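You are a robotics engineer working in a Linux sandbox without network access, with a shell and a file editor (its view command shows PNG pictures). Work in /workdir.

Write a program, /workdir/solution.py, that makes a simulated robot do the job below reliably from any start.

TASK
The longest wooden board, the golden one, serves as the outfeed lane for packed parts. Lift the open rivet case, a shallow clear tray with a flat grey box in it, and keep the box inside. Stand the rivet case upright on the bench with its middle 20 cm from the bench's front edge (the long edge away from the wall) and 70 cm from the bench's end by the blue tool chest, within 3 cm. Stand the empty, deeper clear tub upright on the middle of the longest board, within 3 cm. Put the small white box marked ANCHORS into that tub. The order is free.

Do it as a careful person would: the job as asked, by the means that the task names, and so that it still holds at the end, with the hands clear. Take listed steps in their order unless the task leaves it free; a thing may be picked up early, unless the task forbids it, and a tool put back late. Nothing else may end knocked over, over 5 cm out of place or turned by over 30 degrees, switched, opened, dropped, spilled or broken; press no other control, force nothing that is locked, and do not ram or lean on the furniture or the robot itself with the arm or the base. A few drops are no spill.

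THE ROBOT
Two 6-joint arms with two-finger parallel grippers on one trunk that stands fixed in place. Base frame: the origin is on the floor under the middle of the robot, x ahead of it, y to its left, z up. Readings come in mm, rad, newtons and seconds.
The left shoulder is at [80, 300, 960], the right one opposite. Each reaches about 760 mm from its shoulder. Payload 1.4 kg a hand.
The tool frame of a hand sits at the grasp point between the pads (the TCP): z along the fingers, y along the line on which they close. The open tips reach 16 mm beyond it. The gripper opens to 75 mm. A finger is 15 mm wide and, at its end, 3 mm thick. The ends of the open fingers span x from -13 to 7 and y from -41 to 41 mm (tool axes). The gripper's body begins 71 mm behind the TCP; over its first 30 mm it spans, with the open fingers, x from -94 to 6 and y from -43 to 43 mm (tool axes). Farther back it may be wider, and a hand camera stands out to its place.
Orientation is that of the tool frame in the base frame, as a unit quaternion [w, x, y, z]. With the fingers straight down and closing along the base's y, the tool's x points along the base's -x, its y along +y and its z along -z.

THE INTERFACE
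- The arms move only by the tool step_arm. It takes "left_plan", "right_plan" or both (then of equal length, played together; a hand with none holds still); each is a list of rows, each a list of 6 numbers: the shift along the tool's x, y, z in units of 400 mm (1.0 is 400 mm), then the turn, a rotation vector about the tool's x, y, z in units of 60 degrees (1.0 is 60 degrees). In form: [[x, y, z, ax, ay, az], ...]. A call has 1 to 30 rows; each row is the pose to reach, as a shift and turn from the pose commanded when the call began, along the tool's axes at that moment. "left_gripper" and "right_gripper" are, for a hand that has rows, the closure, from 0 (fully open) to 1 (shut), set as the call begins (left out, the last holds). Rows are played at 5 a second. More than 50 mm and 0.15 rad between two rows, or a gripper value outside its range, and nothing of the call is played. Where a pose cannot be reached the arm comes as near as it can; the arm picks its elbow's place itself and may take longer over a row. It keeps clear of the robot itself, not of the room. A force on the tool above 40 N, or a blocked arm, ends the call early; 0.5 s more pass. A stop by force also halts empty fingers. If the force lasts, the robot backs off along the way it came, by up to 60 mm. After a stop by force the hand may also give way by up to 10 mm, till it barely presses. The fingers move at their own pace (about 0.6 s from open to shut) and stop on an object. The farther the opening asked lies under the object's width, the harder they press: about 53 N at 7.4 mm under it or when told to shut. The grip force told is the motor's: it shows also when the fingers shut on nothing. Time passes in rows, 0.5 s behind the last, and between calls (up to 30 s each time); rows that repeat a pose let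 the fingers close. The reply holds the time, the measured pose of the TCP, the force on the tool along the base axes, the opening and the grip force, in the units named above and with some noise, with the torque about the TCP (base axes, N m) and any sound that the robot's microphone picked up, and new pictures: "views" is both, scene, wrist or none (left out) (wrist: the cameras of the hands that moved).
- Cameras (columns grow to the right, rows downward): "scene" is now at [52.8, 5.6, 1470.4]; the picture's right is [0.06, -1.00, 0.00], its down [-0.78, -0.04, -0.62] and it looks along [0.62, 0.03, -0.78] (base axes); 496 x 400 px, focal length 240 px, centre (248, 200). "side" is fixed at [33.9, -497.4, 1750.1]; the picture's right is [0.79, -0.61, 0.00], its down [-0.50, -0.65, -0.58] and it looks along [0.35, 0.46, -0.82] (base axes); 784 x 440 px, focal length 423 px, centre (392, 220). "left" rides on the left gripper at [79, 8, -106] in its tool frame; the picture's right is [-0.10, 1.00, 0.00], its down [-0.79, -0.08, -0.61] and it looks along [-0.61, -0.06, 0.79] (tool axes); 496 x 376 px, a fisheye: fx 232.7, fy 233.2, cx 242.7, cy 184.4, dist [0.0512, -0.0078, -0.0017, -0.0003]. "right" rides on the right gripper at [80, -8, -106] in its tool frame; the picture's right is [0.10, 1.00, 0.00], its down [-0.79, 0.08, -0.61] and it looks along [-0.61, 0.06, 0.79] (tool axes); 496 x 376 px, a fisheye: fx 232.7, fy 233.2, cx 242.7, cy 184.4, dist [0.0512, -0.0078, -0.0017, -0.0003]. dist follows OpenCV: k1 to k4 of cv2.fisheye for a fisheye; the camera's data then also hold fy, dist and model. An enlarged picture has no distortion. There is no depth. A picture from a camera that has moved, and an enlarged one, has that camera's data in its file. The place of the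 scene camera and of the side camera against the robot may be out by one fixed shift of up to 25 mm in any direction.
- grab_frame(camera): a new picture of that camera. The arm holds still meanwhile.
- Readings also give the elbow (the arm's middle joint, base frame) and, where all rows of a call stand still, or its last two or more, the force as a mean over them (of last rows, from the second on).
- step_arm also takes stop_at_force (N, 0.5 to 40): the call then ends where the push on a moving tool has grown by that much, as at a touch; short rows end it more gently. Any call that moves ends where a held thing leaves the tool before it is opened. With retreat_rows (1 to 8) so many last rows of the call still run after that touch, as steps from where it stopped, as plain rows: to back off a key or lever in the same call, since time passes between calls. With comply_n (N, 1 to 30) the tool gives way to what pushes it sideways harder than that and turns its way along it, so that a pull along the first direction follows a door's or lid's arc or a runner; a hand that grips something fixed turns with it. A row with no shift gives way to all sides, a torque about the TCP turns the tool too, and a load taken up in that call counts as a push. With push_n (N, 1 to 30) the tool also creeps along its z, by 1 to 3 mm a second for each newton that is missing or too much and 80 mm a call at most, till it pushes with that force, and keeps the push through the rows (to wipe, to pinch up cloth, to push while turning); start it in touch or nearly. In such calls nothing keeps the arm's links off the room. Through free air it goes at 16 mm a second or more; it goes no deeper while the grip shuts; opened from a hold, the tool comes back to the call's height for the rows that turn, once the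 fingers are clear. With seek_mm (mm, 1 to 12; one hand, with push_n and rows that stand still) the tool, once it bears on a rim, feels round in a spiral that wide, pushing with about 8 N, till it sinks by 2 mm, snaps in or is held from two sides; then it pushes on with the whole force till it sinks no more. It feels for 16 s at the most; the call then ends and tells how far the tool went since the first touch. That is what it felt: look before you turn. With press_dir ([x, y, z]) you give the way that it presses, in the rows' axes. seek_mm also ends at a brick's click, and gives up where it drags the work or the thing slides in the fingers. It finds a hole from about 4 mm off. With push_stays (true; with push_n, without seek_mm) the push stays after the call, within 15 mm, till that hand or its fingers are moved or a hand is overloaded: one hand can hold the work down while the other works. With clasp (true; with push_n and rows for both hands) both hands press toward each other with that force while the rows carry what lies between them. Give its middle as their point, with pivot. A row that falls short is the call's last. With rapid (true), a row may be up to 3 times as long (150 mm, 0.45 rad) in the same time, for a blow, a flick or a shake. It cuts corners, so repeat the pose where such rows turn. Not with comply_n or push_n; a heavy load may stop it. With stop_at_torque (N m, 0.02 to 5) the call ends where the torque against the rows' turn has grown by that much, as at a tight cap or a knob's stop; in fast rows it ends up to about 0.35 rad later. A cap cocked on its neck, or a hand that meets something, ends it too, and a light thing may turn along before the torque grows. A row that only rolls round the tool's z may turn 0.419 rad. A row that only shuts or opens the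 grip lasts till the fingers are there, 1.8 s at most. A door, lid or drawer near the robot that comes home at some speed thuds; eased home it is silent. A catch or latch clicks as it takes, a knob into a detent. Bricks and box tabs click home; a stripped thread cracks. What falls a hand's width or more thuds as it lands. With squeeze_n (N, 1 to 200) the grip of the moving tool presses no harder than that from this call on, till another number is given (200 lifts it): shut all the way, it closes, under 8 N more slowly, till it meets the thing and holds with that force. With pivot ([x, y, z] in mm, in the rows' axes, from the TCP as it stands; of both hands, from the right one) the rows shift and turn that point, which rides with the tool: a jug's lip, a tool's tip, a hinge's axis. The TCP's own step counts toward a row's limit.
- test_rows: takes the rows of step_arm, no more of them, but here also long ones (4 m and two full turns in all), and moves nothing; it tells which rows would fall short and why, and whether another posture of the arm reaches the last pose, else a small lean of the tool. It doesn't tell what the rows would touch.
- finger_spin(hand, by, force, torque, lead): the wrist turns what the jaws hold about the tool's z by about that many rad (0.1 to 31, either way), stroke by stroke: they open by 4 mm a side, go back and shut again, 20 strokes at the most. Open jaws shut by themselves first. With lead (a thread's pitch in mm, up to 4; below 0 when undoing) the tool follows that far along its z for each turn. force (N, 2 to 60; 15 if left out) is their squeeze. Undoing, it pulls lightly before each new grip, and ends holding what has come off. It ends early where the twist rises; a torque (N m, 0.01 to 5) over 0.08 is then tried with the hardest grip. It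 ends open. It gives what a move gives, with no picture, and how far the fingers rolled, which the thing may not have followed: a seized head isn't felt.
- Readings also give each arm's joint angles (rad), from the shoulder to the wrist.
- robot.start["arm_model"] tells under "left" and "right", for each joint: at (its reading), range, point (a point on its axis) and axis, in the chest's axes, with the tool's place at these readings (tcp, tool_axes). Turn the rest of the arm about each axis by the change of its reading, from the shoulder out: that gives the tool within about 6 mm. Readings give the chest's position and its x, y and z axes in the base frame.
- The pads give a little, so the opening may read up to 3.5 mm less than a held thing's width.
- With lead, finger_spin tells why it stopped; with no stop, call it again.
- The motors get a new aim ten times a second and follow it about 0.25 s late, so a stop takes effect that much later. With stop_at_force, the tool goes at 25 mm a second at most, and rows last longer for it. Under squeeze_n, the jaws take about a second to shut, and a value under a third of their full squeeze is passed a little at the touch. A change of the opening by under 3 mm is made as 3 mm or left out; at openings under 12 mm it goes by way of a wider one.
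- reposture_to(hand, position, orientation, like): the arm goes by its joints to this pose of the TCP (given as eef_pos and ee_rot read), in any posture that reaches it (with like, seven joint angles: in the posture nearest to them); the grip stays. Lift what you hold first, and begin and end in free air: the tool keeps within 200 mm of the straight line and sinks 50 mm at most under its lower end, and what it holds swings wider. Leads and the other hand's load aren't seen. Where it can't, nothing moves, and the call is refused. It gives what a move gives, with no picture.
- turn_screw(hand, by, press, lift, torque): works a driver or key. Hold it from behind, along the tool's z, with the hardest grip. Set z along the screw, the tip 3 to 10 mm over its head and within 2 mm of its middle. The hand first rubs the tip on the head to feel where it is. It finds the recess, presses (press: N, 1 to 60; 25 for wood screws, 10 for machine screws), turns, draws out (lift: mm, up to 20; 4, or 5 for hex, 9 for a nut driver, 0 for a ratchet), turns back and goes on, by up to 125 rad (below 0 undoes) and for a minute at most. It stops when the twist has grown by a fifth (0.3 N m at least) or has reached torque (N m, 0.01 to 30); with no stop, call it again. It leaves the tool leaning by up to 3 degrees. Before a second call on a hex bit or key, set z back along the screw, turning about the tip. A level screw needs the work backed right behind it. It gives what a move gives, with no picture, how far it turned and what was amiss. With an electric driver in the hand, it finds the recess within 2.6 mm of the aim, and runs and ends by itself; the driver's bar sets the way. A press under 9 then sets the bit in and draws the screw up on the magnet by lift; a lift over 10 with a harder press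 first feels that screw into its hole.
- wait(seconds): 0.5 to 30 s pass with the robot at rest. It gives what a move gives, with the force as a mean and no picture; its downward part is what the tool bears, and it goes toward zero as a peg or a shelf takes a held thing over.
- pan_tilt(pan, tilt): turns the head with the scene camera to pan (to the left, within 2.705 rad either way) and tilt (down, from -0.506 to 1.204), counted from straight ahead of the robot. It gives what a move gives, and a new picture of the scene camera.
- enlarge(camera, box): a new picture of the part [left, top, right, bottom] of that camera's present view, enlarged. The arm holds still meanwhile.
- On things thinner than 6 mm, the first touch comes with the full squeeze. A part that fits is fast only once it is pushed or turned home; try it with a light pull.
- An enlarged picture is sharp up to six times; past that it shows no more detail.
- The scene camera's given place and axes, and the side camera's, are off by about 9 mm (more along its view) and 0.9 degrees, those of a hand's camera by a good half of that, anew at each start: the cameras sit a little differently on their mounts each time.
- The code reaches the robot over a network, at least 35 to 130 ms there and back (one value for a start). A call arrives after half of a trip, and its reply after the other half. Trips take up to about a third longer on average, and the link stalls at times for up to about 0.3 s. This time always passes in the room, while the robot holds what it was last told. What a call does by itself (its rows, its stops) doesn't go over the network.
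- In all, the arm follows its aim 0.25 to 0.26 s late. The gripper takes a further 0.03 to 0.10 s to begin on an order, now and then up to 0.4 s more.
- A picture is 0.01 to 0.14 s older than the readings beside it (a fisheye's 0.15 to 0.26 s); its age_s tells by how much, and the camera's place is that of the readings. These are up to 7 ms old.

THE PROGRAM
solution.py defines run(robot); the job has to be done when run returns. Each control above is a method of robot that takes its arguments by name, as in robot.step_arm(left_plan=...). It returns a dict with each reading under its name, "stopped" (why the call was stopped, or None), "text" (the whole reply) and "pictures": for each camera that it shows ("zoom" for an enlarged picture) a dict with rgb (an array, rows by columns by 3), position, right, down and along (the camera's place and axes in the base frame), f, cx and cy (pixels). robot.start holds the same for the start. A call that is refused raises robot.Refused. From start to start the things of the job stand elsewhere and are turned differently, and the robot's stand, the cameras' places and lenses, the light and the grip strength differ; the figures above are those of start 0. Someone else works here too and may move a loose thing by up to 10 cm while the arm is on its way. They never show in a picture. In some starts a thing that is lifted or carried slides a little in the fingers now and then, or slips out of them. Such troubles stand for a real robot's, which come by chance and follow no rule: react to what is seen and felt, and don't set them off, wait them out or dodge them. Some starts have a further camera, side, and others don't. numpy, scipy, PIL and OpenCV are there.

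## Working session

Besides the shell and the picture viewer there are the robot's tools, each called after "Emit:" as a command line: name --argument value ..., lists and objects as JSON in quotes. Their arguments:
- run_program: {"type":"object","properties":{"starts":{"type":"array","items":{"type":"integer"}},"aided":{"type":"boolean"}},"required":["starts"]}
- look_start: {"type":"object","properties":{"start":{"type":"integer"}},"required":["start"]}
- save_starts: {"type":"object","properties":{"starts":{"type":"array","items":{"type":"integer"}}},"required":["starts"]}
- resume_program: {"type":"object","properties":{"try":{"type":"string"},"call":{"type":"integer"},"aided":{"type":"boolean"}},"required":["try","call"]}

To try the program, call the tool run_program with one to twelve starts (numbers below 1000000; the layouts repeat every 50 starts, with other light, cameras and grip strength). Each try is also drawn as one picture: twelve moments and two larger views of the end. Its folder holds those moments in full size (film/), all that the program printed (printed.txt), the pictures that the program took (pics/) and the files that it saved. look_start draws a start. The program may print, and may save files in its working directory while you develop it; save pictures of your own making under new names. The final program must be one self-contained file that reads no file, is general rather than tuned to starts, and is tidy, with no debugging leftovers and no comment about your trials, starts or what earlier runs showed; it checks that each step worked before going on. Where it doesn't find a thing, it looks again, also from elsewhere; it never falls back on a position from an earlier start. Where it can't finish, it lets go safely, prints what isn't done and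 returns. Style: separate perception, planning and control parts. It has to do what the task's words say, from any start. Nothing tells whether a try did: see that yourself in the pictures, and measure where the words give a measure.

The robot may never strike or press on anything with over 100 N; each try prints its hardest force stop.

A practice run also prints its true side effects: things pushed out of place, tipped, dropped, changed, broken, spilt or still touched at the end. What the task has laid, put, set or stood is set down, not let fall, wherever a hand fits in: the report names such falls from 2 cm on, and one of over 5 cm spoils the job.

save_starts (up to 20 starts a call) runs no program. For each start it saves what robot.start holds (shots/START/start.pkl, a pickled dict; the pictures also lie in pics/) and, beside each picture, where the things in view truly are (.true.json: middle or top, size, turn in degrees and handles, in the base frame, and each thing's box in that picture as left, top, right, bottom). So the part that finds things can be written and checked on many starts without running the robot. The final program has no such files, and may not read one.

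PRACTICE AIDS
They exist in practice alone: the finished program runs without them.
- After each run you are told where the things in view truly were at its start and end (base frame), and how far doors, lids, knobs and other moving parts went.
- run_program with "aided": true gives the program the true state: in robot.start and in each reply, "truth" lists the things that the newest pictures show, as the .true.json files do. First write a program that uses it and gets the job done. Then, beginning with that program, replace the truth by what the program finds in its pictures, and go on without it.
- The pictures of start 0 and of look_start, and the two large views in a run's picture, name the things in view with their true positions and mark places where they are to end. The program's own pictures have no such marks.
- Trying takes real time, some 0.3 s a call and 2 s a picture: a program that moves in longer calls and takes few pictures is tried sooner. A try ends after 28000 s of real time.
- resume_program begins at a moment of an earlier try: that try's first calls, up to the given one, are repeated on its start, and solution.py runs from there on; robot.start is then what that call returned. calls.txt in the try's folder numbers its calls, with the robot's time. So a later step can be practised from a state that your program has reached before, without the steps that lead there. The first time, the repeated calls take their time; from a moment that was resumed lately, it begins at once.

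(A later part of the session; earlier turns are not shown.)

```bash
cd /workdir && ls && ls runs && wc -l src/*.py exp/*.py && cat src/a_head.py src/b_view.py
```

```text
dev.py
exp
kin.py
lg.py
mont.py
pics
runs
shots
show_truth.py
solution.py
src
start0
t1.py
t2.py
t3.py
t4.py
t5.py
t6.py
view
002_start1
003_start0
003_start2
004_start1
004_start10
004_start11
004_start13
004_start17
004_start3
004_start4
004_start5
004_start6
004_start8
   88 src/a_head.py
   73 src/b_view.py
  146 src/c_fit.py
  120 src/d_locate.py
   51 src/e_fingers.py
   73 src/h_kin.py
  159 src/m_control.py
   98 exp/base.py
   35 exp/e2.py
   38 exp/e3.py
   18 exp/rec.py
  899 total
import itertools
from dataclasses import dataclass, replace

import cv2
import numpy as np
from scipy.optimize import least_squares
from scipy.spatial.transform import Rotation

# ============================================================================
# Geometry (mm, rad; poses are 4 x 4 matrices)
# ============================================================================


def turn(vector):
    return cv2.Rodrigues(np.asarray(vector, float))[0]


def turn_vector(matrix):
    return Rotation.from_matrix(matrix[:3, :3]).as_rotvec()


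def make_pose(rotation=None, position=(0, 0, 0)):
    pose = np.eye(4)
    if rotation is not None:
        pose[:3, :3] = rotation
    pose[:3, 3] = position
    return pose


def flat_pose(x, y, z, yaw):
    return make_pose(turn([0, 0, yaw]), (x, y, z))


def inverse(pose):
    return make_pose(pose[:3, :3].T, -pose[:3, :3].T @ pose[:3, 3])


def apply(pose, points):
    return np.asarray(points, float) @ pose[:3, :3].T + pose[:3, 3]


def shifted(pose, shift):
    return make_pose(pose[:3, :3], pose[:3, 3] + shift)


def nudged(pose, step):
    """The pose shifted by step[:3] and turned about its own origin by step[3:]."""
    return make_pose(turn(step[3:]) @ pose[:3, :3], pose[:3, 3] + step[:3])


def difference(target, pose):
    """The step that nudges pose onto target."""
    return np.r_[target[:3, 3] - pose[:3, 3], turn_vector(target[:3, :3] @ pose[:3, :3].T)]


def yaw_of(pose):
    return np.arctan2(pose[1, 0], pose[0, 0])


def norm(vector):
    return float(np.linalg.norm(vector))


@dataclass(frozen=True)
class Shape:
    """An upright prism; its frame sits in the middle of its foot, x along its length."""
    name: str
    length: float
    width: float
    height: float
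    radius: float = 0.0
    wall: float = 0.0

    def outline(self):
        half = np.array([self.length, self.width]) / 2 - self.radius
        arc = np.linspace(0, np.pi / 2, 3) if self.radius else [0.0]
        return np.array([half * sign + self.radius * np.array([np.cos(k * np.pi / 2 + a), np.sin(k * np.pi / 2 + a)])
                         for k, sign in enumerate([(1, 1), (-1, 1), (-1, -1), (1, -1)]) for a in arc])

    def vertices(self):
        return np.array([[x, y, z] for z in (0, self.height) for x, y in self.outline()])


BOARD = Shape("board", 300, 140, 18)
CASE = Shape("rivet case", 130, 70, 25, 4, 3)
RIVETS = Shape("box of rivets", 106, 46, 16)
TUB = Shape("tub", 90, 80, 52, 4, 3)
BOX = Shape("box of anchors", 66, 56, 40)


# ============================================================================
# Perception
# ============================================================================


@dataclass
class View:
    """A pinhole picture and the pose of its camera (x right, y down, z along)."""
    rgb: np.ndarray
    pose: np.ndarray
    f: float
    centre: np.ndarray
    valid: np.ndarray

    @staticmethod
    def of(picture):
        axes = np.array([picture["right"], picture["down"], picture["along"]], float).T
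        rgb = np.ascontiguousarray(picture["rgb"])
        return View(rgb, make_pose(Rotation.from_matrix(axes).as_matrix(), picture["position"]), picture["f"],
                    np.array([picture["cx"], picture["cy"]]) - 0.5, np.ones(rgb.shape[:2], np.uint8))

    @property
    def size(self):
        return self.rgb.shape[1::-1]

    @property
    def lens(self):
        return np.array([[self.f, 0, self.centre[0]], [0, self.f, self.centre[1]], [0, 0, 1]])

    def project(self, points):
        local = apply(inverse(self.pose), points)
        return local[..., :2] / np.maximum(local[..., 2:], 1.0) * self.f + self.centre

    def rays(self, pixels):
        flat = (np.asarray(pixels, float) - self.centre) / self.f
        return np.concatenate([flat, np.ones_like(flat[..., :1])], -1) @ self.pose[:3, :3].T

    def on_plane(self, pixels, z):
        rays = self.rays(pixels)
        return self.pose[:3, 3] + rays * (z - self.pose[2, 3]) / np.minimum(rays[..., 2:], -1e-3)


def sample(image, pixels):
    pixels = np.asarray(pixels, np.float32)
    flat = pixels.reshape(-1, pixels.shape[-2], 2)
    values = cv2.remap(image, flat, None, cv2.INTER_LINEAR, borderMode=cv2.BORDER_CONSTANT)
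    return values.reshape(pixels.shape[:-1] + image.shape[2:])


def blur(image, sigma):
    return cv2.GaussianBlur(image, (0, 0), sigma)


def stitch(tiles):
    """One view from enlarged pictures that share their camera's place."""
    f = float(np.median([tile.f for tile in tiles]))
    whole = replace(tiles[0], f=f, centre=np.zeros(2))
    corners = np.vstack([whole.project(tile.pose[:3, 3] + 500 * tile.rays([(0, 0), tile.size])) for tile in tiles])
    whole.centre = -np.floor(corners.min(0))
    width, height = np.ceil(corners.max(0) + whole.centre).astype(int)
    total, weight = np.zeros((height, width, 3), np.float32), np.zeros((height, width), np.float32)
    for tile in tiles:
        warp = whole.lens @ whole.pose[:3, :3].T @ tile.pose[:3, :3] @ np.linalg.inv(tile.lens)
        inner = cv2.distanceTransform(np.pad(tile.valid[1:-1, 1:-1], 1), cv2.DIST_L2, 3)
        share = cv2.warpPerspective(inner ** 2, warp, (width, height))
        total += share[..., None] * cv2.warpPerspective(tile.rgb, warp, (width, height), flags=cv2.INTER_CUBIC,
                                                        borderMode=cv2.BORDER_REPLICATE)
        weight += share
    whole.rgb = (total / np.maximum(weight, 1e-6)[..., None] + 0.5).astype(np.uint8)
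    whole.valid = (weight > 0.5).astype(np.uint8)
    return whole
```

```bash
cd /workdir && cat src/c_fit.py src/d_locate.py src/e_fingers.py
```

```text
@dataclass
class Tones:
    """Colour ratios that hardly change with shade: wood is low in blue, white and clear things are not."""
    blue: np.ndarray
    green: np.ndarray
    light: np.ndarray

    @staticmethod
    def of(view, sigma=0.8):
        log = np.log(blur(view.rgb.astype(np.float32), sigma) + 6)
        return Tones(log[..., 2] - log[..., 1], log[..., 1] - log[..., 0], log[..., 1])


def silhouette(view, shape, pose, spacing):
    """Points on the shape's outline as the view sees it (in the shape's frame), and their outward normals."""
    vertices = shape.vertices()
    pixels = view.project(apply(pose, vertices))
    hull = cv2.convexHull(pixels.astype(np.float32), clockwise=False, returnPoints=False).ravel()
    points, normals = [np.zeros((0, 3))], [np.zeros((0, 2))]
    for i, j in zip(hull, np.roll(hull, -1)):
        along = pixels[j] - pixels[i]
        count = min(int(norm(along) / spacing), 80)
        if count and norm(vertices[j] - vertices[i]) > 2 * shape.radius:
            share = (np.arange(count)[:, None] + 1.0) / (count + 1)
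            points.append(vertices[i] + share * (vertices[j] - vertices[i]))
            normals.append(np.tile([along[1], -along[0]], (count, 1)) / norm(along))
    return np.vstack(points), np.vstack(normals)


def cross_sections(image, pixels, normals, offsets, smear=(-1.5, 0.0, 1.5)):
    """The image along each normal, averaged a little sideways."""
    tangents = normals[:, ::-1] * [1, -1]
    return np.mean([sample(image, (pixels + side * tangents)[:, None] + offsets[:, None] * normals[:, None])
                    for side in smear], 0)


def find_steps(field, valid, pixels, normals, reach, least):
    """How far out along each normal the field drops, and whether it does so clearly."""
    offsets = np.arange(-reach - 3, reach + 3.01, 0.5)
    profile = cross_sections(field, pixels, normals, offsets)
    seen = cross_sections(valid.astype(np.float32), pixels, normals, offsets) > 0.99
    drop = profile[:, :-8] + profile[:, 2:-6] - profile[:, 6:-2] - profile[:, 8:]
    drop = np.where(seen[:, :-8] & seen[:, 8:], drop / 2, 0)
    middle = offsets[4:-4]
    rank = drop * (1 - 0.4 * (middle / reach) ** 2)
    best = np.clip(rank[:, 2:-2].argmax(1) + 2, 2, len(middle) - 3)
    rows = np.arange(len(pixels))
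    left, peak, right = drop[rows, best - 2], drop[rows, best], drop[rows, best + 2]
    fine = np.clip(0.5 * (left - right) / np.minimum(left - 2 * peak + right, -1e-6), -1, 1)
    return middle[best] + fine, peak > least, seen[:, len(offsets) // 2 - 5:len(offsets) // 2 + 6].all(1)


@dataclass
class Fit:
    pose: np.ndarray
    support: float
    seen: float


ON_PLANE = np.array([30, 30, 0, 0, 0, 0.5])


def fit_outline(view, field, shape, pose, freedom=ON_PLANE, reaches=(10, 6, 3, 3), least=0.06):
    """Moves a shape till its outline lies on the field's edges; freedom is the doubt in each of its six axes."""
    free = np.flatnonzero(freedom)
    basis = np.eye(6)[free] * np.asarray(freedom, float)[free, None]
    origin, amounts = pose, np.zeros(len(free))
    support = share_seen = 0.0
    for reach in reaches:
        points, normals = silhouette(view, shape, pose, 4)
        if len(points) < 12:
            return Fit(pose, 0.0, 0.0)
        pixels = view.project(apply(pose, points))
        offsets, clear, seen = find_steps(field, view.valid, pixels, normals, reach, least)
        if clear.sum() < 10:
            return Fit(pose, 0.0, float(seen.mean()))
        edges = (pixels + offsets[:, None] * normals)[clear]

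        def misses(values):
            moved = view.project(apply(nudged(origin, values @ basis), points[clear]))
            return np.r_[((moved - edges) * normals[clear]).sum(1), values]

        result = least_squares(misses, amounts, loss="cauchy", f_scale=max(0.6, reach / 5), diff_step=None, max_nfev=12)
        amounts, pose = result.x, nudged(origin, result.x @ basis)
        support = (np.abs(result.fun[:len(edges)]) < 1.5).sum() / max(seen.sum(), len(edges))
        share_seen = seen.mean()
    return Fit(pose, float(support), float(share_seen))


class Chart:
    """A view redrawn on a level plane: columns run along x, rows along y."""

    def __init__(self, view, z, low, high, scale):
        self.z, self.low, self.scale = z, np.asarray(low, float), scale
        xs, ys = np.meshgrid(np.arange(low[0], high[0], scale), np.arange(low[1], high[1], scale))
        self.points = np.dstack([xs, ys, np.full_like(xs, z, float)])
        self.pixels = view.project(self.points).astype(np.float32)
        self.valid = self.draw(view.valid.astype(np.float32)) > 0.99

    def draw(self, image):
        return cv2.remap(image, self.pixels, None, cv2.INTER_LINEAR, borderMode=cv2.BORDER_CONSTANT)

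    def cells(self, points):
        return (np.asarray(points)[..., :2] - self.low) / self.scale


def spot_board(view, rough_z):
    """The pose of the long golden board, its height included, from its colour and size."""
    tones = Tones.of(view, 0.6)
    chart = Chart(view, rough_z, (250, -650), (1000, 650), 5)
    blue, green = chart.draw(tones.blue), chart.draw(tones.green)
    wood = chart.valid & (blue < -0.12) & (green < -0.05)
    if wood.sum() < 2000:
        return None
    golden = np.clip((np.median(blue[wood]) - blue - 0.04) / 0.1, 0, 1) * (green > np.median(green[wood]) - 0.06)
    golden = (golden * chart.valid).astype(np.float32)
    best = (0.0, None, None, None)
    for yaw, scale in itertools.product(np.radians(np.arange(0, 180, 6)), (0.9, 1.0, 1.1)):
        kernel = np.zeros((2, 91, 91), np.uint8)
        for layer, rim in zip(kernel, (0, 40)):
            size = (np.array([BOARD.length, BOARD.width]) * scale + rim) / chart.scale
            cv2.fillConvexPoly(layer, np.rint(cv2.boxPoints(((45, 45), size, np.degrees(yaw)))).astype(np.int32), 1)
        inside, ring = kernel[0].astype(np.float32), (kernel[1] - kernel[0]).astype(np.float32)
        score = cv2.filter2D(golden, -1, inside / inside.sum() - ring / ring.sum(), borderType=cv2.BORDER_CONSTANT)
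        _, value, _, (column, row) = cv2.minMaxLoc(score)
        if value > best[0]:
            best = (value, chart.points[row, column], yaw, scale)
    value, middle, yaw, scale = best
    if value < 0.3:
        return None
    eye = view.pose[:3, 3]
    pose = flat_pose(*(eye + (middle - eye) / scale - [0, 0, BOARD.height / 2]), yaw)
    fit = fit_outline(view, -tones.blue, BOARD, pose, [60, 60, 60, 0, 0, 0.3], (6, 4, 3, 2), 0.05)
    return fit.pose if fit.support > 0.45 else None


def level_on_board(view, board):
    """The correction that makes the head camera see the board lie level, and the board's pose after it."""
    fit = fit_outline(view, -Tones.of(view).blue, BOARD, board, [60, 60, 60, 0.06, 0.06, 0.3], (16, 10, 5, 3, 3), 0.07)
    lean = np.cross(fit.pose[:3, 2], [0, 0, 1])
    eye = view.pose[:3, 3]
    correction = make_pose(turn(lean), eye - turn(lean) @ eye)
    board = correction @ fit.pose
    return correction, replace(fit, pose=flat_pose(*board[:3, 3], yaw_of(board)))


def wood_level(tones, view, z):
    """The usual blue and green ratio of the bench top in this view."""
    width, height = view.size
    grid = np.dstack(np.meshgrid(np.arange(0, width, 4), np.arange(0, height, 4)))
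    spots = view.on_plane(grid, z)
    blue, green = tones.blue[::4, ::4], tones.green[::4, ::4]
    use = (view.valid[::4, ::4] > 0) & (view.rays(grid)[..., 2] < -0.1) & (blue < -0.15) & (green < -0.08)
    use &= np.linalg.norm(spots - view.pose[:3, 3], axis=-1) < 1000
    if use.sum() < 50:
        return -0.3, -0.22
    counts, bins = np.histogram(blue[use], np.arange(-0.9, -0.1, 0.01))
    counts = np.convolve(counts, np.ones(5), "same")
    peaks = [k for k in range(1, len(counts) - 1) if counts[k] >= max(counts[k - 1], counts[k + 1], 0.3 * counts.max())]
    level = bins[max(peaks, default=counts.argmax())] + 0.005
    near = use & (np.abs(blue - level) < 0.05)
    return float(np.median(blue[near])), float(np.median(green[near]))


def bare_wood(tones, view, z):
    blue, green = wood_level(tones, view, z)
    like = (np.abs(blur(tones.blue, 1.5) - blue) < 0.065) & (np.abs(blur(tones.green, 1.5) - green) < 0.065)
    return (like & (view.valid > 0)).astype(np.float32)


def speckle(light, mask):
    """The fine grain of a charted surface, with shade and masked parts taken out."""
    weight = mask.astype(np.float32)
    fine = blur(light * weight, 1.0) / np.maximum(blur(weight, 1.0), 1e-3)
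    broad = blur(light * weight, 5.0) / np.maximum(blur(weight, 5.0), 1e-3)
    return (fine - broad) * weight


class SpeckleMap:
    """The grain of the bare bench top, by which a hand camera tells where it truly is."""
    SCALE = 0.8
    HALF = 16

    def __init__(self, z, low, high):
        self.z, self.low, self.high = z, np.asarray(low, float), np.asarray(high, float)
        self.grain = self.known = None

    def charted(self, view, wood, light):
        chart = Chart(view, self.z, self.low, self.high, self.SCALE)
        mask = cv2.erode((chart.draw(wood) > 0.9).astype(np.uint8), np.ones((5, 5), np.uint8)) > 0
        return chart, speckle(chart.draw(light), mask), mask

    def add(self, view, on_bench):
        tones = Tones.of(view, 0.5)
        chart, grain, mask = self.charted(view, bare_wood(tones, view, self.z), tones.light)
        mask &= on_bench(chart.points)
        if self.grain is None:
            self.grain, self.known = grain * mask, mask
        else:
            self.grain = np.where(self.known, self.grain, grain * mask)
            self.known = self.known | mask

    def matches(self, view, wood, light, reach):
        """Pixels of the view and the bench points that look like them."""
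        chart, grain, mask = self.charted(view, wood, light)
        half, reach = self.HALF, int(reach / self.SCALE)
        filled = cv2.boxFilter(mask.astype(np.float32), -1, (2 * half + 1,) * 2, borderType=cv2.BORDER_CONSTANT)
        distance = np.linalg.norm(chart.points[::half, ::half] - view.pose[:3, 3], axis=-1)
        coarseness = distance ** 2 / (view.f * (view.pose[2, 3] - self.z))
        rows, columns = np.nonzero((filled[::half, ::half] > 0.8) & (coarseness < 4.5))
        order = np.argsort(coarseness[rows, columns])[:480]
        order = order[::max(1, len(order) // (80 if reach > 20 else 240))]
        padded = np.pad(self.grain, reach + half)
        pixels, points = [], []
        for row, column in zip(rows[order] * half, columns[order] * half):
            patch = grain[max(row - half, 0):row + half + 1, max(column - half, 0):column + half + 1]
            if patch.shape != (2 * half + 1,) * 2:
                continue
            window = padded[row:row + 2 * (reach + half) + 1, column:column + 2 * (reach + half) + 1]
            energy = cv2.matchTemplate(window ** 2, np.ones_like(patch), cv2.TM_CCORR)
            score = cv2.matchTemplate(window, patch, cv2.TM_CCORR) / (np.sqrt(np.abs(energy) + 0.05) * norm(patch) + 1e-9)
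            _, best, _, (u, v) = cv2.minMaxLoc(score)
            if best < 0.35 or min(u, v) == 0 or max(u, v) == 2 * reach:
                continue
            fine = [0.5 * (a - b) / min(a - 2 * best + b, -1e-6)
                    for a, b in (score[v, [u - 1, u + 1]], score[[v - 1, v + 1], u])]
            pixels.append(chart.pixels[row, column])
            points.append(chart.points[row, column] + np.r_[(np.array([u, v]) + fine - reach) * self.SCALE, 0])
        return np.reshape(pixels, (-1, 2)).astype(float), np.reshape(points, (-1, 3))

    def resect(self, view, pixels, points, slack):
        """The camera pose that most matches agree with, and how many do."""
        if len(pixels) < 12:
            return view.pose, 0
        flat = view.on_plane(pixels, self.z)[:, :2]
        _, agree = cv2.findHomography(flat, points[:, :2], cv2.RANSAC, slack, maxIters=5000, confidence=0.999)
        if agree is None or agree.sum() < 10:
            return view.pose, 0
        agree = agree.ravel() > 0
        doubt = np.array([30, 30, 30, 0.1, 0.1, 0.1])

        def misses(values):
            moved = replace(view, pose=nudged(view.pose, values * doubt))
            return np.r_[(moved.project(points[agree]) - pixels[agree]).ravel(), values]

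        result = least_squares(misses, np.zeros(6), loss="soft_l1", f_scale=0.7)
        close = np.hypot(*result.fun[:-6].reshape(-1, 2).T) < 1.5 * slack
        return nudged(view.pose, result.x * doubt), int(close.sum())

    def locate(self, view, reach):
        """The true pose of a camera that is thought to be at view.pose, or None."""
        tones = Tones.of(view, 0.5)
        wood = bare_wood(tones, view, self.z)
        for lift in (0, 20, -20) if reach > 15 else (0,):
            trial = replace(view, pose=shifted(view.pose, [0, 0, lift]))
            for span, slack in ((reach, 2.0), (8, 1.2), (3, 0.8)):
                pose, count = self.resect(trial, *self.matches(trial, wood, tones.light, span), slack)
                trial = replace(trial, pose=pose)
                if count < 12:
                    break
            if count >= 30:
                print('   locate', lift, count) if DEBUG else None
                return trial.pose
        return None


FINGER_TIP = np.array([6.0, 1.3, 15.5])
FINGER_SECTIONS = ((16, -9, 3), (-14, -32, 6.5), (-35, -48, 15), (-71, -94, 30))


def finger_points(opening):
    """Corners of the cross-sections of both fingers in the tool frame: finger, section, corner, axis."""
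    return np.array([[[[x, side * (opening / 2 + y), z] for x in (back, 7) for y in (0, thick)]
                      for z, back, thick in FINGER_SECTIONS] for side in (1, -1)], float)


def finger_apex(light, near, span):
    """The pixel at the point of a dark finger that rises into the window round near."""
    left, top = np.maximum(np.rint(near - span).astype(int), 0)
    window = light[top:top + 2 * span, left:left + 2 * span]
    low, high = np.percentile(window, [4, 60])
    if high < 1.5 * low:
        return None
    count, labels, stats, _ = cv2.connectedComponentsWithStats((window < (low + high) / 2).astype(np.uint8))
    if count < 2:
        return None
    finger = labels == 1 + stats[1:, cv2.CC_STAT_AREA].argmax()
    widths = finger.sum(1)
    first = int(np.argmax(widths >= 4))
    if first < 2 or first + 30 >= len(widths) or not (8 < widths[first + 8] < 32 and 20 < widths[first + 30] < 60):
        return None
    return np.array([left + np.nonzero(finger[first:first + 6])[1].mean(), top + first])


def camera_mount(view, opening):
    """Where the camera truly sits in the tool frame, from a view (posed in that frame) of the open fingertips."""
    along = view.pose[:3, 2] * [1, 0, 1] / norm(view.pose[[0, 2], 2])
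    axes = np.array([[0, 1, 0], np.cross(along, [0, 1, 0]), along]).T
    square = View(None, make_pose(axes, view.pose[:3, 3]), 1000.0, np.array([500.0, 300.0]), None)
    warp = square.lens @ axes.T @ view.pose[:3, :3] @ np.linalg.inv(view.lens)
    light = cv2.warpPerspective(blur(view.rgb[..., 0].astype(np.float32), 0.7), warp, (1000, 500),
                                flags=cv2.INTER_CUBIC, borderMode=cv2.BORDER_REPLICATE)
    tips = np.array([(FINGER_TIP + [0, opening / 2, 0]) * [1, side, 1] for side in (1, -1)])
    found = [finger_apex(light, near + [0, 15], 115) for near in square.project(tips)]
    if found[0] is None or found[1] is None:
        return None
    doubt = np.array([4, 4, 4, 0.007, 0.007, 0.007])

    def misses(values):
        moved = replace(square, pose=nudged(square.pose, values * doubt))
        return np.r_[(moved.project(tips) - found).ravel(), values]

    result = least_squares(misses, np.zeros(6))
    print(np.round(found,1).tolist(), result.x * doubt) if DEBUG else None
    return nudged(view.pose, result.x * doubt) if result.cost < 15 else None
```

```bash
cd /workdir && cat src/h_kin.py src/m_control.py exp/e3.py exp/rec.py dev.py lg.py mont.py
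```

```text
# ============================================================================
# Planning
# ============================================================================


def turns_about(axis, angles):
    return Rotation.from_rotvec(np.multiply.outer(angles, axis)).as_matrix()


def wrapped(angle):
    return (angle + np.pi) % (2 * np.pi) - np.pi


class Kinematics:
    """One arm: a swivel, three parallel hinges, and a wrist that swings sideways and rolls."""

    def __init__(self, start, side):
        model = start["arm_model"][side]
        self.joints = [k for k, axis in enumerate(model["axis"]) if norm(axis) > 0.5]
        chest = make_pose(np.array(start["chest axes"]).T, start["chest position"])
        self.rest = np.array(model["at"])[self.joints]
        self.limits = np.array(model["range"])[self.joints]
        self.points = apply(chest, np.array(model["point"])[self.joints])
        self.axes = np.array([chest[:3, :3] @ model["axis"][k] / norm(model["axis"][k]) for k in self.joints])
        self.tool = chest @ make_pose(Rotation.from_matrix(np.array(model["tool_axes"]).T).as_matrix(), model["tcp"])
        self.base = self.points[0]
        self.wrist = self.points[5] + self.axes[5] * ((self.points[4] - self.points[5]) @ self.axes[5])
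        self.outward = np.cross(self.axes[1], [0, 0, 1])

    def forward(self, angles):
        pose = np.eye(4)
        for axis, point, change in zip(self.axes, self.points, angles - self.rest):
            rotation = turn(axis * change)
            pose = pose @ make_pose(rotation, point - rotation @ point)
        return pose @ self.tool

    def in_plane(self, vectors):
        """Vectors of the arm's plane as complex numbers; a hinge's turn adds to their argument."""
        return vectors @ self.outward - 1j * vectors[..., 2]

    def solve(self, poses):
        """Joint angles for a stack of tool poses, and how far (rad) each is from the end of its reach."""
        motion = np.asarray(poses) @ inverse(self.tool)
        wrist = motion[:, :3, :3] @ self.wrist + motion[:, :3, 3] - self.base
        swivel = wrapped(np.arctan2(wrist[:, 1], wrist[:, 0]) - np.arctan2(self.outward[1], self.outward[0]))
        back = turns_about([0, 0, 1], -swivel)
        wrist, rest = np.einsum("nij,nj->ni", back, wrist), back @ motion[:, :3, :3]
        hinge, swing_axis, roll_axis = self.axes[1], self.axes[4], self.axes[5]
        pointing = rest @ roll_axis
        sense = np.sign(hinge @ np.cross(swing_axis, roll_axis))
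        swing = sense * (np.arcsin(np.clip(pointing @ hinge, -1, 1)) - np.arcsin(roll_axis @ hinge))
        pitch = np.angle(self.in_plane(pointing) / self.in_plane(roll_axis))
        before, after = hinge @ rest, hinge @ turns_about(swing_axis, swing)
        roll = np.arctan2(np.cross(before, after) @ roll_axis,
                          (before * after).sum(1) - (before @ roll_axis) * (after @ roll_axis))
        shoulder, elbow, knuckle, centre = self.in_plane(np.vstack([self.points[1:4], self.wrist]) - self.base)
        upper, fore = elbow - shoulder, knuckle - elbow
        span = self.in_plane(wrist) - (centre - knuckle) * np.exp(1j * pitch) - shoulder
        cosine = (abs(span) ** 2 - abs(upper) ** 2 - abs(fore) ** 2) / (2 * abs(upper) * abs(fore))
        bend = np.arccos(np.clip(cosine, -1, 1))
        bending = bend - np.angle(fore / upper)
        lean = np.angle(span / (upper + fore * np.exp(1j * bending)))
        angles = self.rest + np.c_[swivel * self.axes[0, 2], lean, bending, pitch - lean - bending, swing, roll]
        angles[:, [0, 3, 5]] = wrapped(angles[:, [0, 3, 5]])
        room = np.minimum(angles - self.limits[:, 0], self.limits[:, 1] - angles).min(1)
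        return angles, np.minimum(room, 0.4 * (bend - 0.3))


def hand_pose(position, heading, tilt):
    """Fingers down, closing across the heading, then leaned so that they point toward the heading."""
    return make_pose(turn([0, 0, heading]) @ turn([0, -tilt, 0]) @ np.diag([-1.0, 1.0, -1.0]), position)


# ============================================================================
# Control
# ============================================================================


class Trouble(Exception):
    """A step did not go as planned; the job goes on from a fresh look at the bench."""


def straight(start, end, step, turn_step=0.07):
    """Poses from start (left out) to end."""
    change = difference(end, start)
    count = max(1, int(np.ceil(norm(change[:3]) / step)), int(np.ceil(norm(change[3:]) / turn_step)))
    return [nudged(start, change * (k + 1) / count) for k in range(count)]


class Head:
    """The head camera, with the error of its mount taken out once that is known."""
    TILT = 0.85

    def __init__(self, robot):
        self.robot, self.mount, self.frame = robot, np.eye(4), None

    def view_of(self, picture):
        view = View.of(picture)
        return replace(view, pose=view.pose @ self.mount)

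    def look(self, pan):
        self.frame = View.of(self.robot.pan_tilt(pan=pan, tilt=self.TILT)["pictures"]["scene"])
        return replace(self.frame, pose=self.frame.pose @ self.mount)

    def correct(self, correction):
        pose = self.frame.pose @ self.mount
        self.mount = self.mount @ inverse(pose) @ correction @ pose

    def scan(self, outline, f):
        """A stitched view, of focal length f, of the convex patch round these points."""
        patch = cv2.convexHull(self.frame.project(outline).astype(np.float32))
        size = np.array(self.frame.size, float)
        low, high = np.clip(patch[:, 0].min(0), 0, size), np.clip(patch[:, 0].max(0), 0, size)
        tile = np.rint(size * self.frame.f / f)
        counts = np.maximum(np.ceil((high - low - 3) / (tile - 3)), 1).astype(int)
        starts = [np.linspace(a, b - span, n) if n > 1 else [(a + b - span) / 2]
                  for a, b, span, n in zip(low, high, tile, counts)]
        tiles = []
        for corner in itertools.product(*starts):
            corner = np.rint(np.clip(corner, 0, size - tile))
            square = (corner + tile * [[0, 0], [1, 0], [1, 1], [0, 1]]).astype(np.float32)
            if cv2.intersectConvexConvex(patch, square)[0] > 0.03 * min(tile.prod(), cv2.contourArea(patch)):
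                box = [int(v) for v in (*corner, *(corner + tile))]
                tiles.append(self.view_of(self.robot.enlarge(camera="scene", box=box)["pictures"]["zoom"]))
        return stitch(tiles)


class Arm:
    """Moves one hand in the bench's frame, making up for joint friction and for what its readings are off by."""
    SLACK = np.radians([0.2, 0.5, 0.4, 0.3, 0.38, 0.36])
    FULL_OPENING = 75.0

    def __init__(self, robot, side):
        self.robot, self.side = robot, side
        self.kinematics = Kinematics(robot.start, side)
        self.reply = robot.start
        self.command = self.measured
        self.lead = {1: self.SLACK.copy(), -1: -self.SLACK}
        self.shift, self.offset, self.mount = np.zeros(3), np.eye(4), None

    @property
    def measured(self):
        w, x, y, z = self.reply[self.side + "_ee_rot"]
        return make_pose(Rotation.from_quat([x, y, z, w]).as_matrix(), self.reply[self.side + "_eef_pos"])

    @property
    def pose(self):
        return shifted(self.measured @ self.offset, self.shift)

    @property
    def opening(self):
        return self.reply[self.side + "_grip_width"]

    @property
    def angles(self):
        return self.kinematics.solve([self.measured])[0][0]

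    def solve(self, poses):
        return self.kinematics.solve(make_pose(None, -self.shift) @ np.asarray(poses) @ inverse(self.offset))

    def forward(self, angles):
        return shifted(self.kinematics.forward(angles) @ self.offset, self.shift)

    def anchor(self, true_pose):
        self.offset = inverse(self.measured) @ shifted(true_pose, -self.shift)

    def picture(self, box):
        """An enlarged picture of the hand camera, posed in the tool frame."""
        view = View.of(self.robot.enlarge(camera=self.side, box=box)["pictures"]["zoom"])
        return replace(view, pose=inverse(self.measured) @ view.pose if self.mount is None else self.mount)

    def play(self, commands, **options):
        """Sends commanded poses as rows."""
        rows = []
        for before, command in zip([self.command] + commands, commands):
            rows += straight(before, command, 45, 0.14)
        for first in range(0, len(rows), 30):
            part = rows[first:first + 30]
            steps = [inverse(self.command) @ command for command in part]
            plan = [[*(step[:3, 3] / 400).tolist(), *(turn_vector(step) / np.radians(60)).tolist()] for step in steps]
            self.reply = self.robot.step_arm(**{self.side + "_plan": plan}, **options)
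            self.command = part[-1]
            if self.reply["stopped"] or "out of reach" in self.reply["text"]:
                self.command = self.measured
                self.lead = {1: self.SLACK.copy(), -1: -self.SLACK}
                raise Trouble(f"the {self.side} arm stopped: {self.reply['stopped'] or 'out of reach'}")

    def follow_angles(self, path, free=True):
        """Plays joint positions; each joint is led by the slack it was last seen to have in that direction."""
        now = self.angles
        lead = self.kinematics.solve([self.command])[0][0] - now
        senses, commands = np.zeros(6), []
        for k, angles in enumerate(path):
            ahead = path[min(k + 3, len(path) - 1)] - (path[k - 1] if k else now)
            senses = np.where(np.abs(ahead) > np.radians(0.06), np.sign(ahead), senses)
            lead = np.where(senses > 0, self.lead[1], np.where(senses < 0, self.lead[-1], lead))
            commands.append(self.kinematics.forward(angles + lead))
        self.play(commands + commands[-1:])
        if free:
            lag = path[-1] + lead - self.angles
            for sense in (1, -1):
                seen = sense * np.clip(sense * lag, -0.5 * self.SLACK, 3 * self.SLACK)
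                self.lead[sense] = np.where(senses == sense, seen, self.lead[sense])

    def follow(self, poses, free=True):
        path, room = self.solve(poses)
        if room.min() < -0.03:
            raise Trouble(f"the {self.side} arm cannot reach along its way")
        self.follow_angles(path, free)

    def glide(self, target, step=12, free=True):
        self.follow(straight(self.pose, target, step), free)

    def settle(self, target, within):
        """Creeps to the target till the miss along the tool's axes is within bounds."""
        for _ in range(6):
            if np.all(np.abs(apply(inverse(self.pose), target[:3, 3])) <= within):
                break
            self.glide(target, 3)

    def swing(self, angles):
        """Goes by the joints."""
        start = self.angles
        count = int(np.ceil(np.abs(angles - start).max() / 0.06)) + 1
        share = (1 - np.cos(np.pi * np.arange(1, count + 1) / count)) / 2
        self.follow_angles(start + share[:, None] * (angles - start))

    def grip(self, opening):
        closure = float(np.clip(1 - opening / self.FULL_OPENING, 0, 1))
        self.play([self.command] * 5, **{self.side + "_gripper": closure})

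DEBUG=True
def run(robot):
    arms={s:Arm(robot,s) for s in ('left','right')}
    def stow(a):
        sg=1 if a.side=='left' else -1
        a.swing(a.solve([hand_pose((158,sg*552,1080),sg*1.2,.44)])[0][0])
    for a in arms.values():
        if a.pose[2,3]<1015: a.glide(shifted(a.pose,[0,0,1020-a.pose[2,3]]),25)
        stow(a)
    head=Head(robot)
    base=head.look(.2)
    b=spot_board(base,930);bx,by,z=b[:3,3]
    robot.note('scan')
    V=head.scan([[x,y,z] for x in (bx-250,bx+120) for y in (by-330,by+480)],1000)
    robot.note('end')
    for a,y in ((arms['left'],by+390),(arms['right'],by-290)):
        sg=1 if a.side=='left' else -1
        a.swing(a.solve([hand_pose((340,sg*300,1100),0,.5)])[0][0])
        for tilt in range(10,50,3):
            T=hand_pose((bx-170,y,z+120),0,np.radians(tilt));q,room=a.solve([T])
            if room[0]>.08:break
        a.swing(q[0])
        robot.note('fing',side=a.side,measured=a.measured,opening=a.opening)
        a.picture([153,120,333,220])
        a.picture([53,0,433,240])
        a.grip(40)
        robot.note('fing',side=a.side,measured=a.measured,opening=a.opening)
        a.picture([153,120,333,220])
        a.grip(75)
        for d in ([20,0,-20],[-10,10,-10],[0,-10,20]):
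            T=shifted(T,d);
            if a.solve([T])[1][0]<0: continue
            a.glide(T);errs=[np.round(difference(a.pose,T)[:3],1).tolist()]
            for k in range(3):
                a.glide(T,3);errs.append(np.round(difference(a.pose,T)[:3],1).tolist())
            robot.note('servo',errs=errs)
        a.swing(a.solve([hand_pose((340,sg*300,1100),0,.5)])[0][0])


import pickle as _pickle
class _Rec:
    def __init__(s, robot):
        s._r=robot; s.start=robot.start; s.Refused=robot.Refused; s.log=[('start',{},robot.start)]
    def __getattr__(s, name):
        f=getattr(s._r,name)
        def call(**kw):
            r=f(**kw); s.log.append((name,kw,r)); return r
        return call
    def note(s, tag, **kw): s.log.append(('note:'+tag,kw,{}))
_run=run
def run(robot):
    global REC
    REC=_Rec(robot)
    try: _run(REC)
    finally: _pickle.dump(REC.log,open('log.pkl','wb'))
import glob,os,sys
def load_src(g):
    for f in sorted(glob.glob('/workdir/src/*.py')):
        exec(compile(open(f).read(),f,'exec'),g)
import pickle,cv2,numpy as np
def load(d): return pickle.load(open(f'runs/{d}/log.pkl','rb'))
def bgr(e,c='zoom'): return np.ascontiguousarray(e[3]['pictures'][c]['rgb'][...,::-1])
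import cv2,numpy as np,sys
def mont(files,out,cols=3,scale=1.0):
    ims=[cv2.imread(f) if isinstance(f,str) else f for f in files]
    ims=[cv2.resize(i,None,fx=scale,fy=scale,interpolation=cv2.INTER_CUBIC) for i in ims]
    h=max(i.shape[0] for i in ims);w=max(i.shape[1] for i in ims)
    rows=(len(ims)+cols-1)//cols
    M=np.zeros((rows*h,cols*w,3),np.uint8)
    for k,i in enumerate(ims):
        if isinstance(files[k],str): cv2.putText(i,files[k].split('/')[-1][:-4],(3,14),0,.5,(0,255,255),1)
        M[k//cols*h:k//cols*h+i.shape[0],k%cols*w:k%cols*w+i.shape[1]]=i
    cv2.imwrite(out,M)
if __name__=='__main__':
    mont(sys.argv[4:],sys.argv[1],int(sys.argv[2]),float(sys.argv[3]))
```

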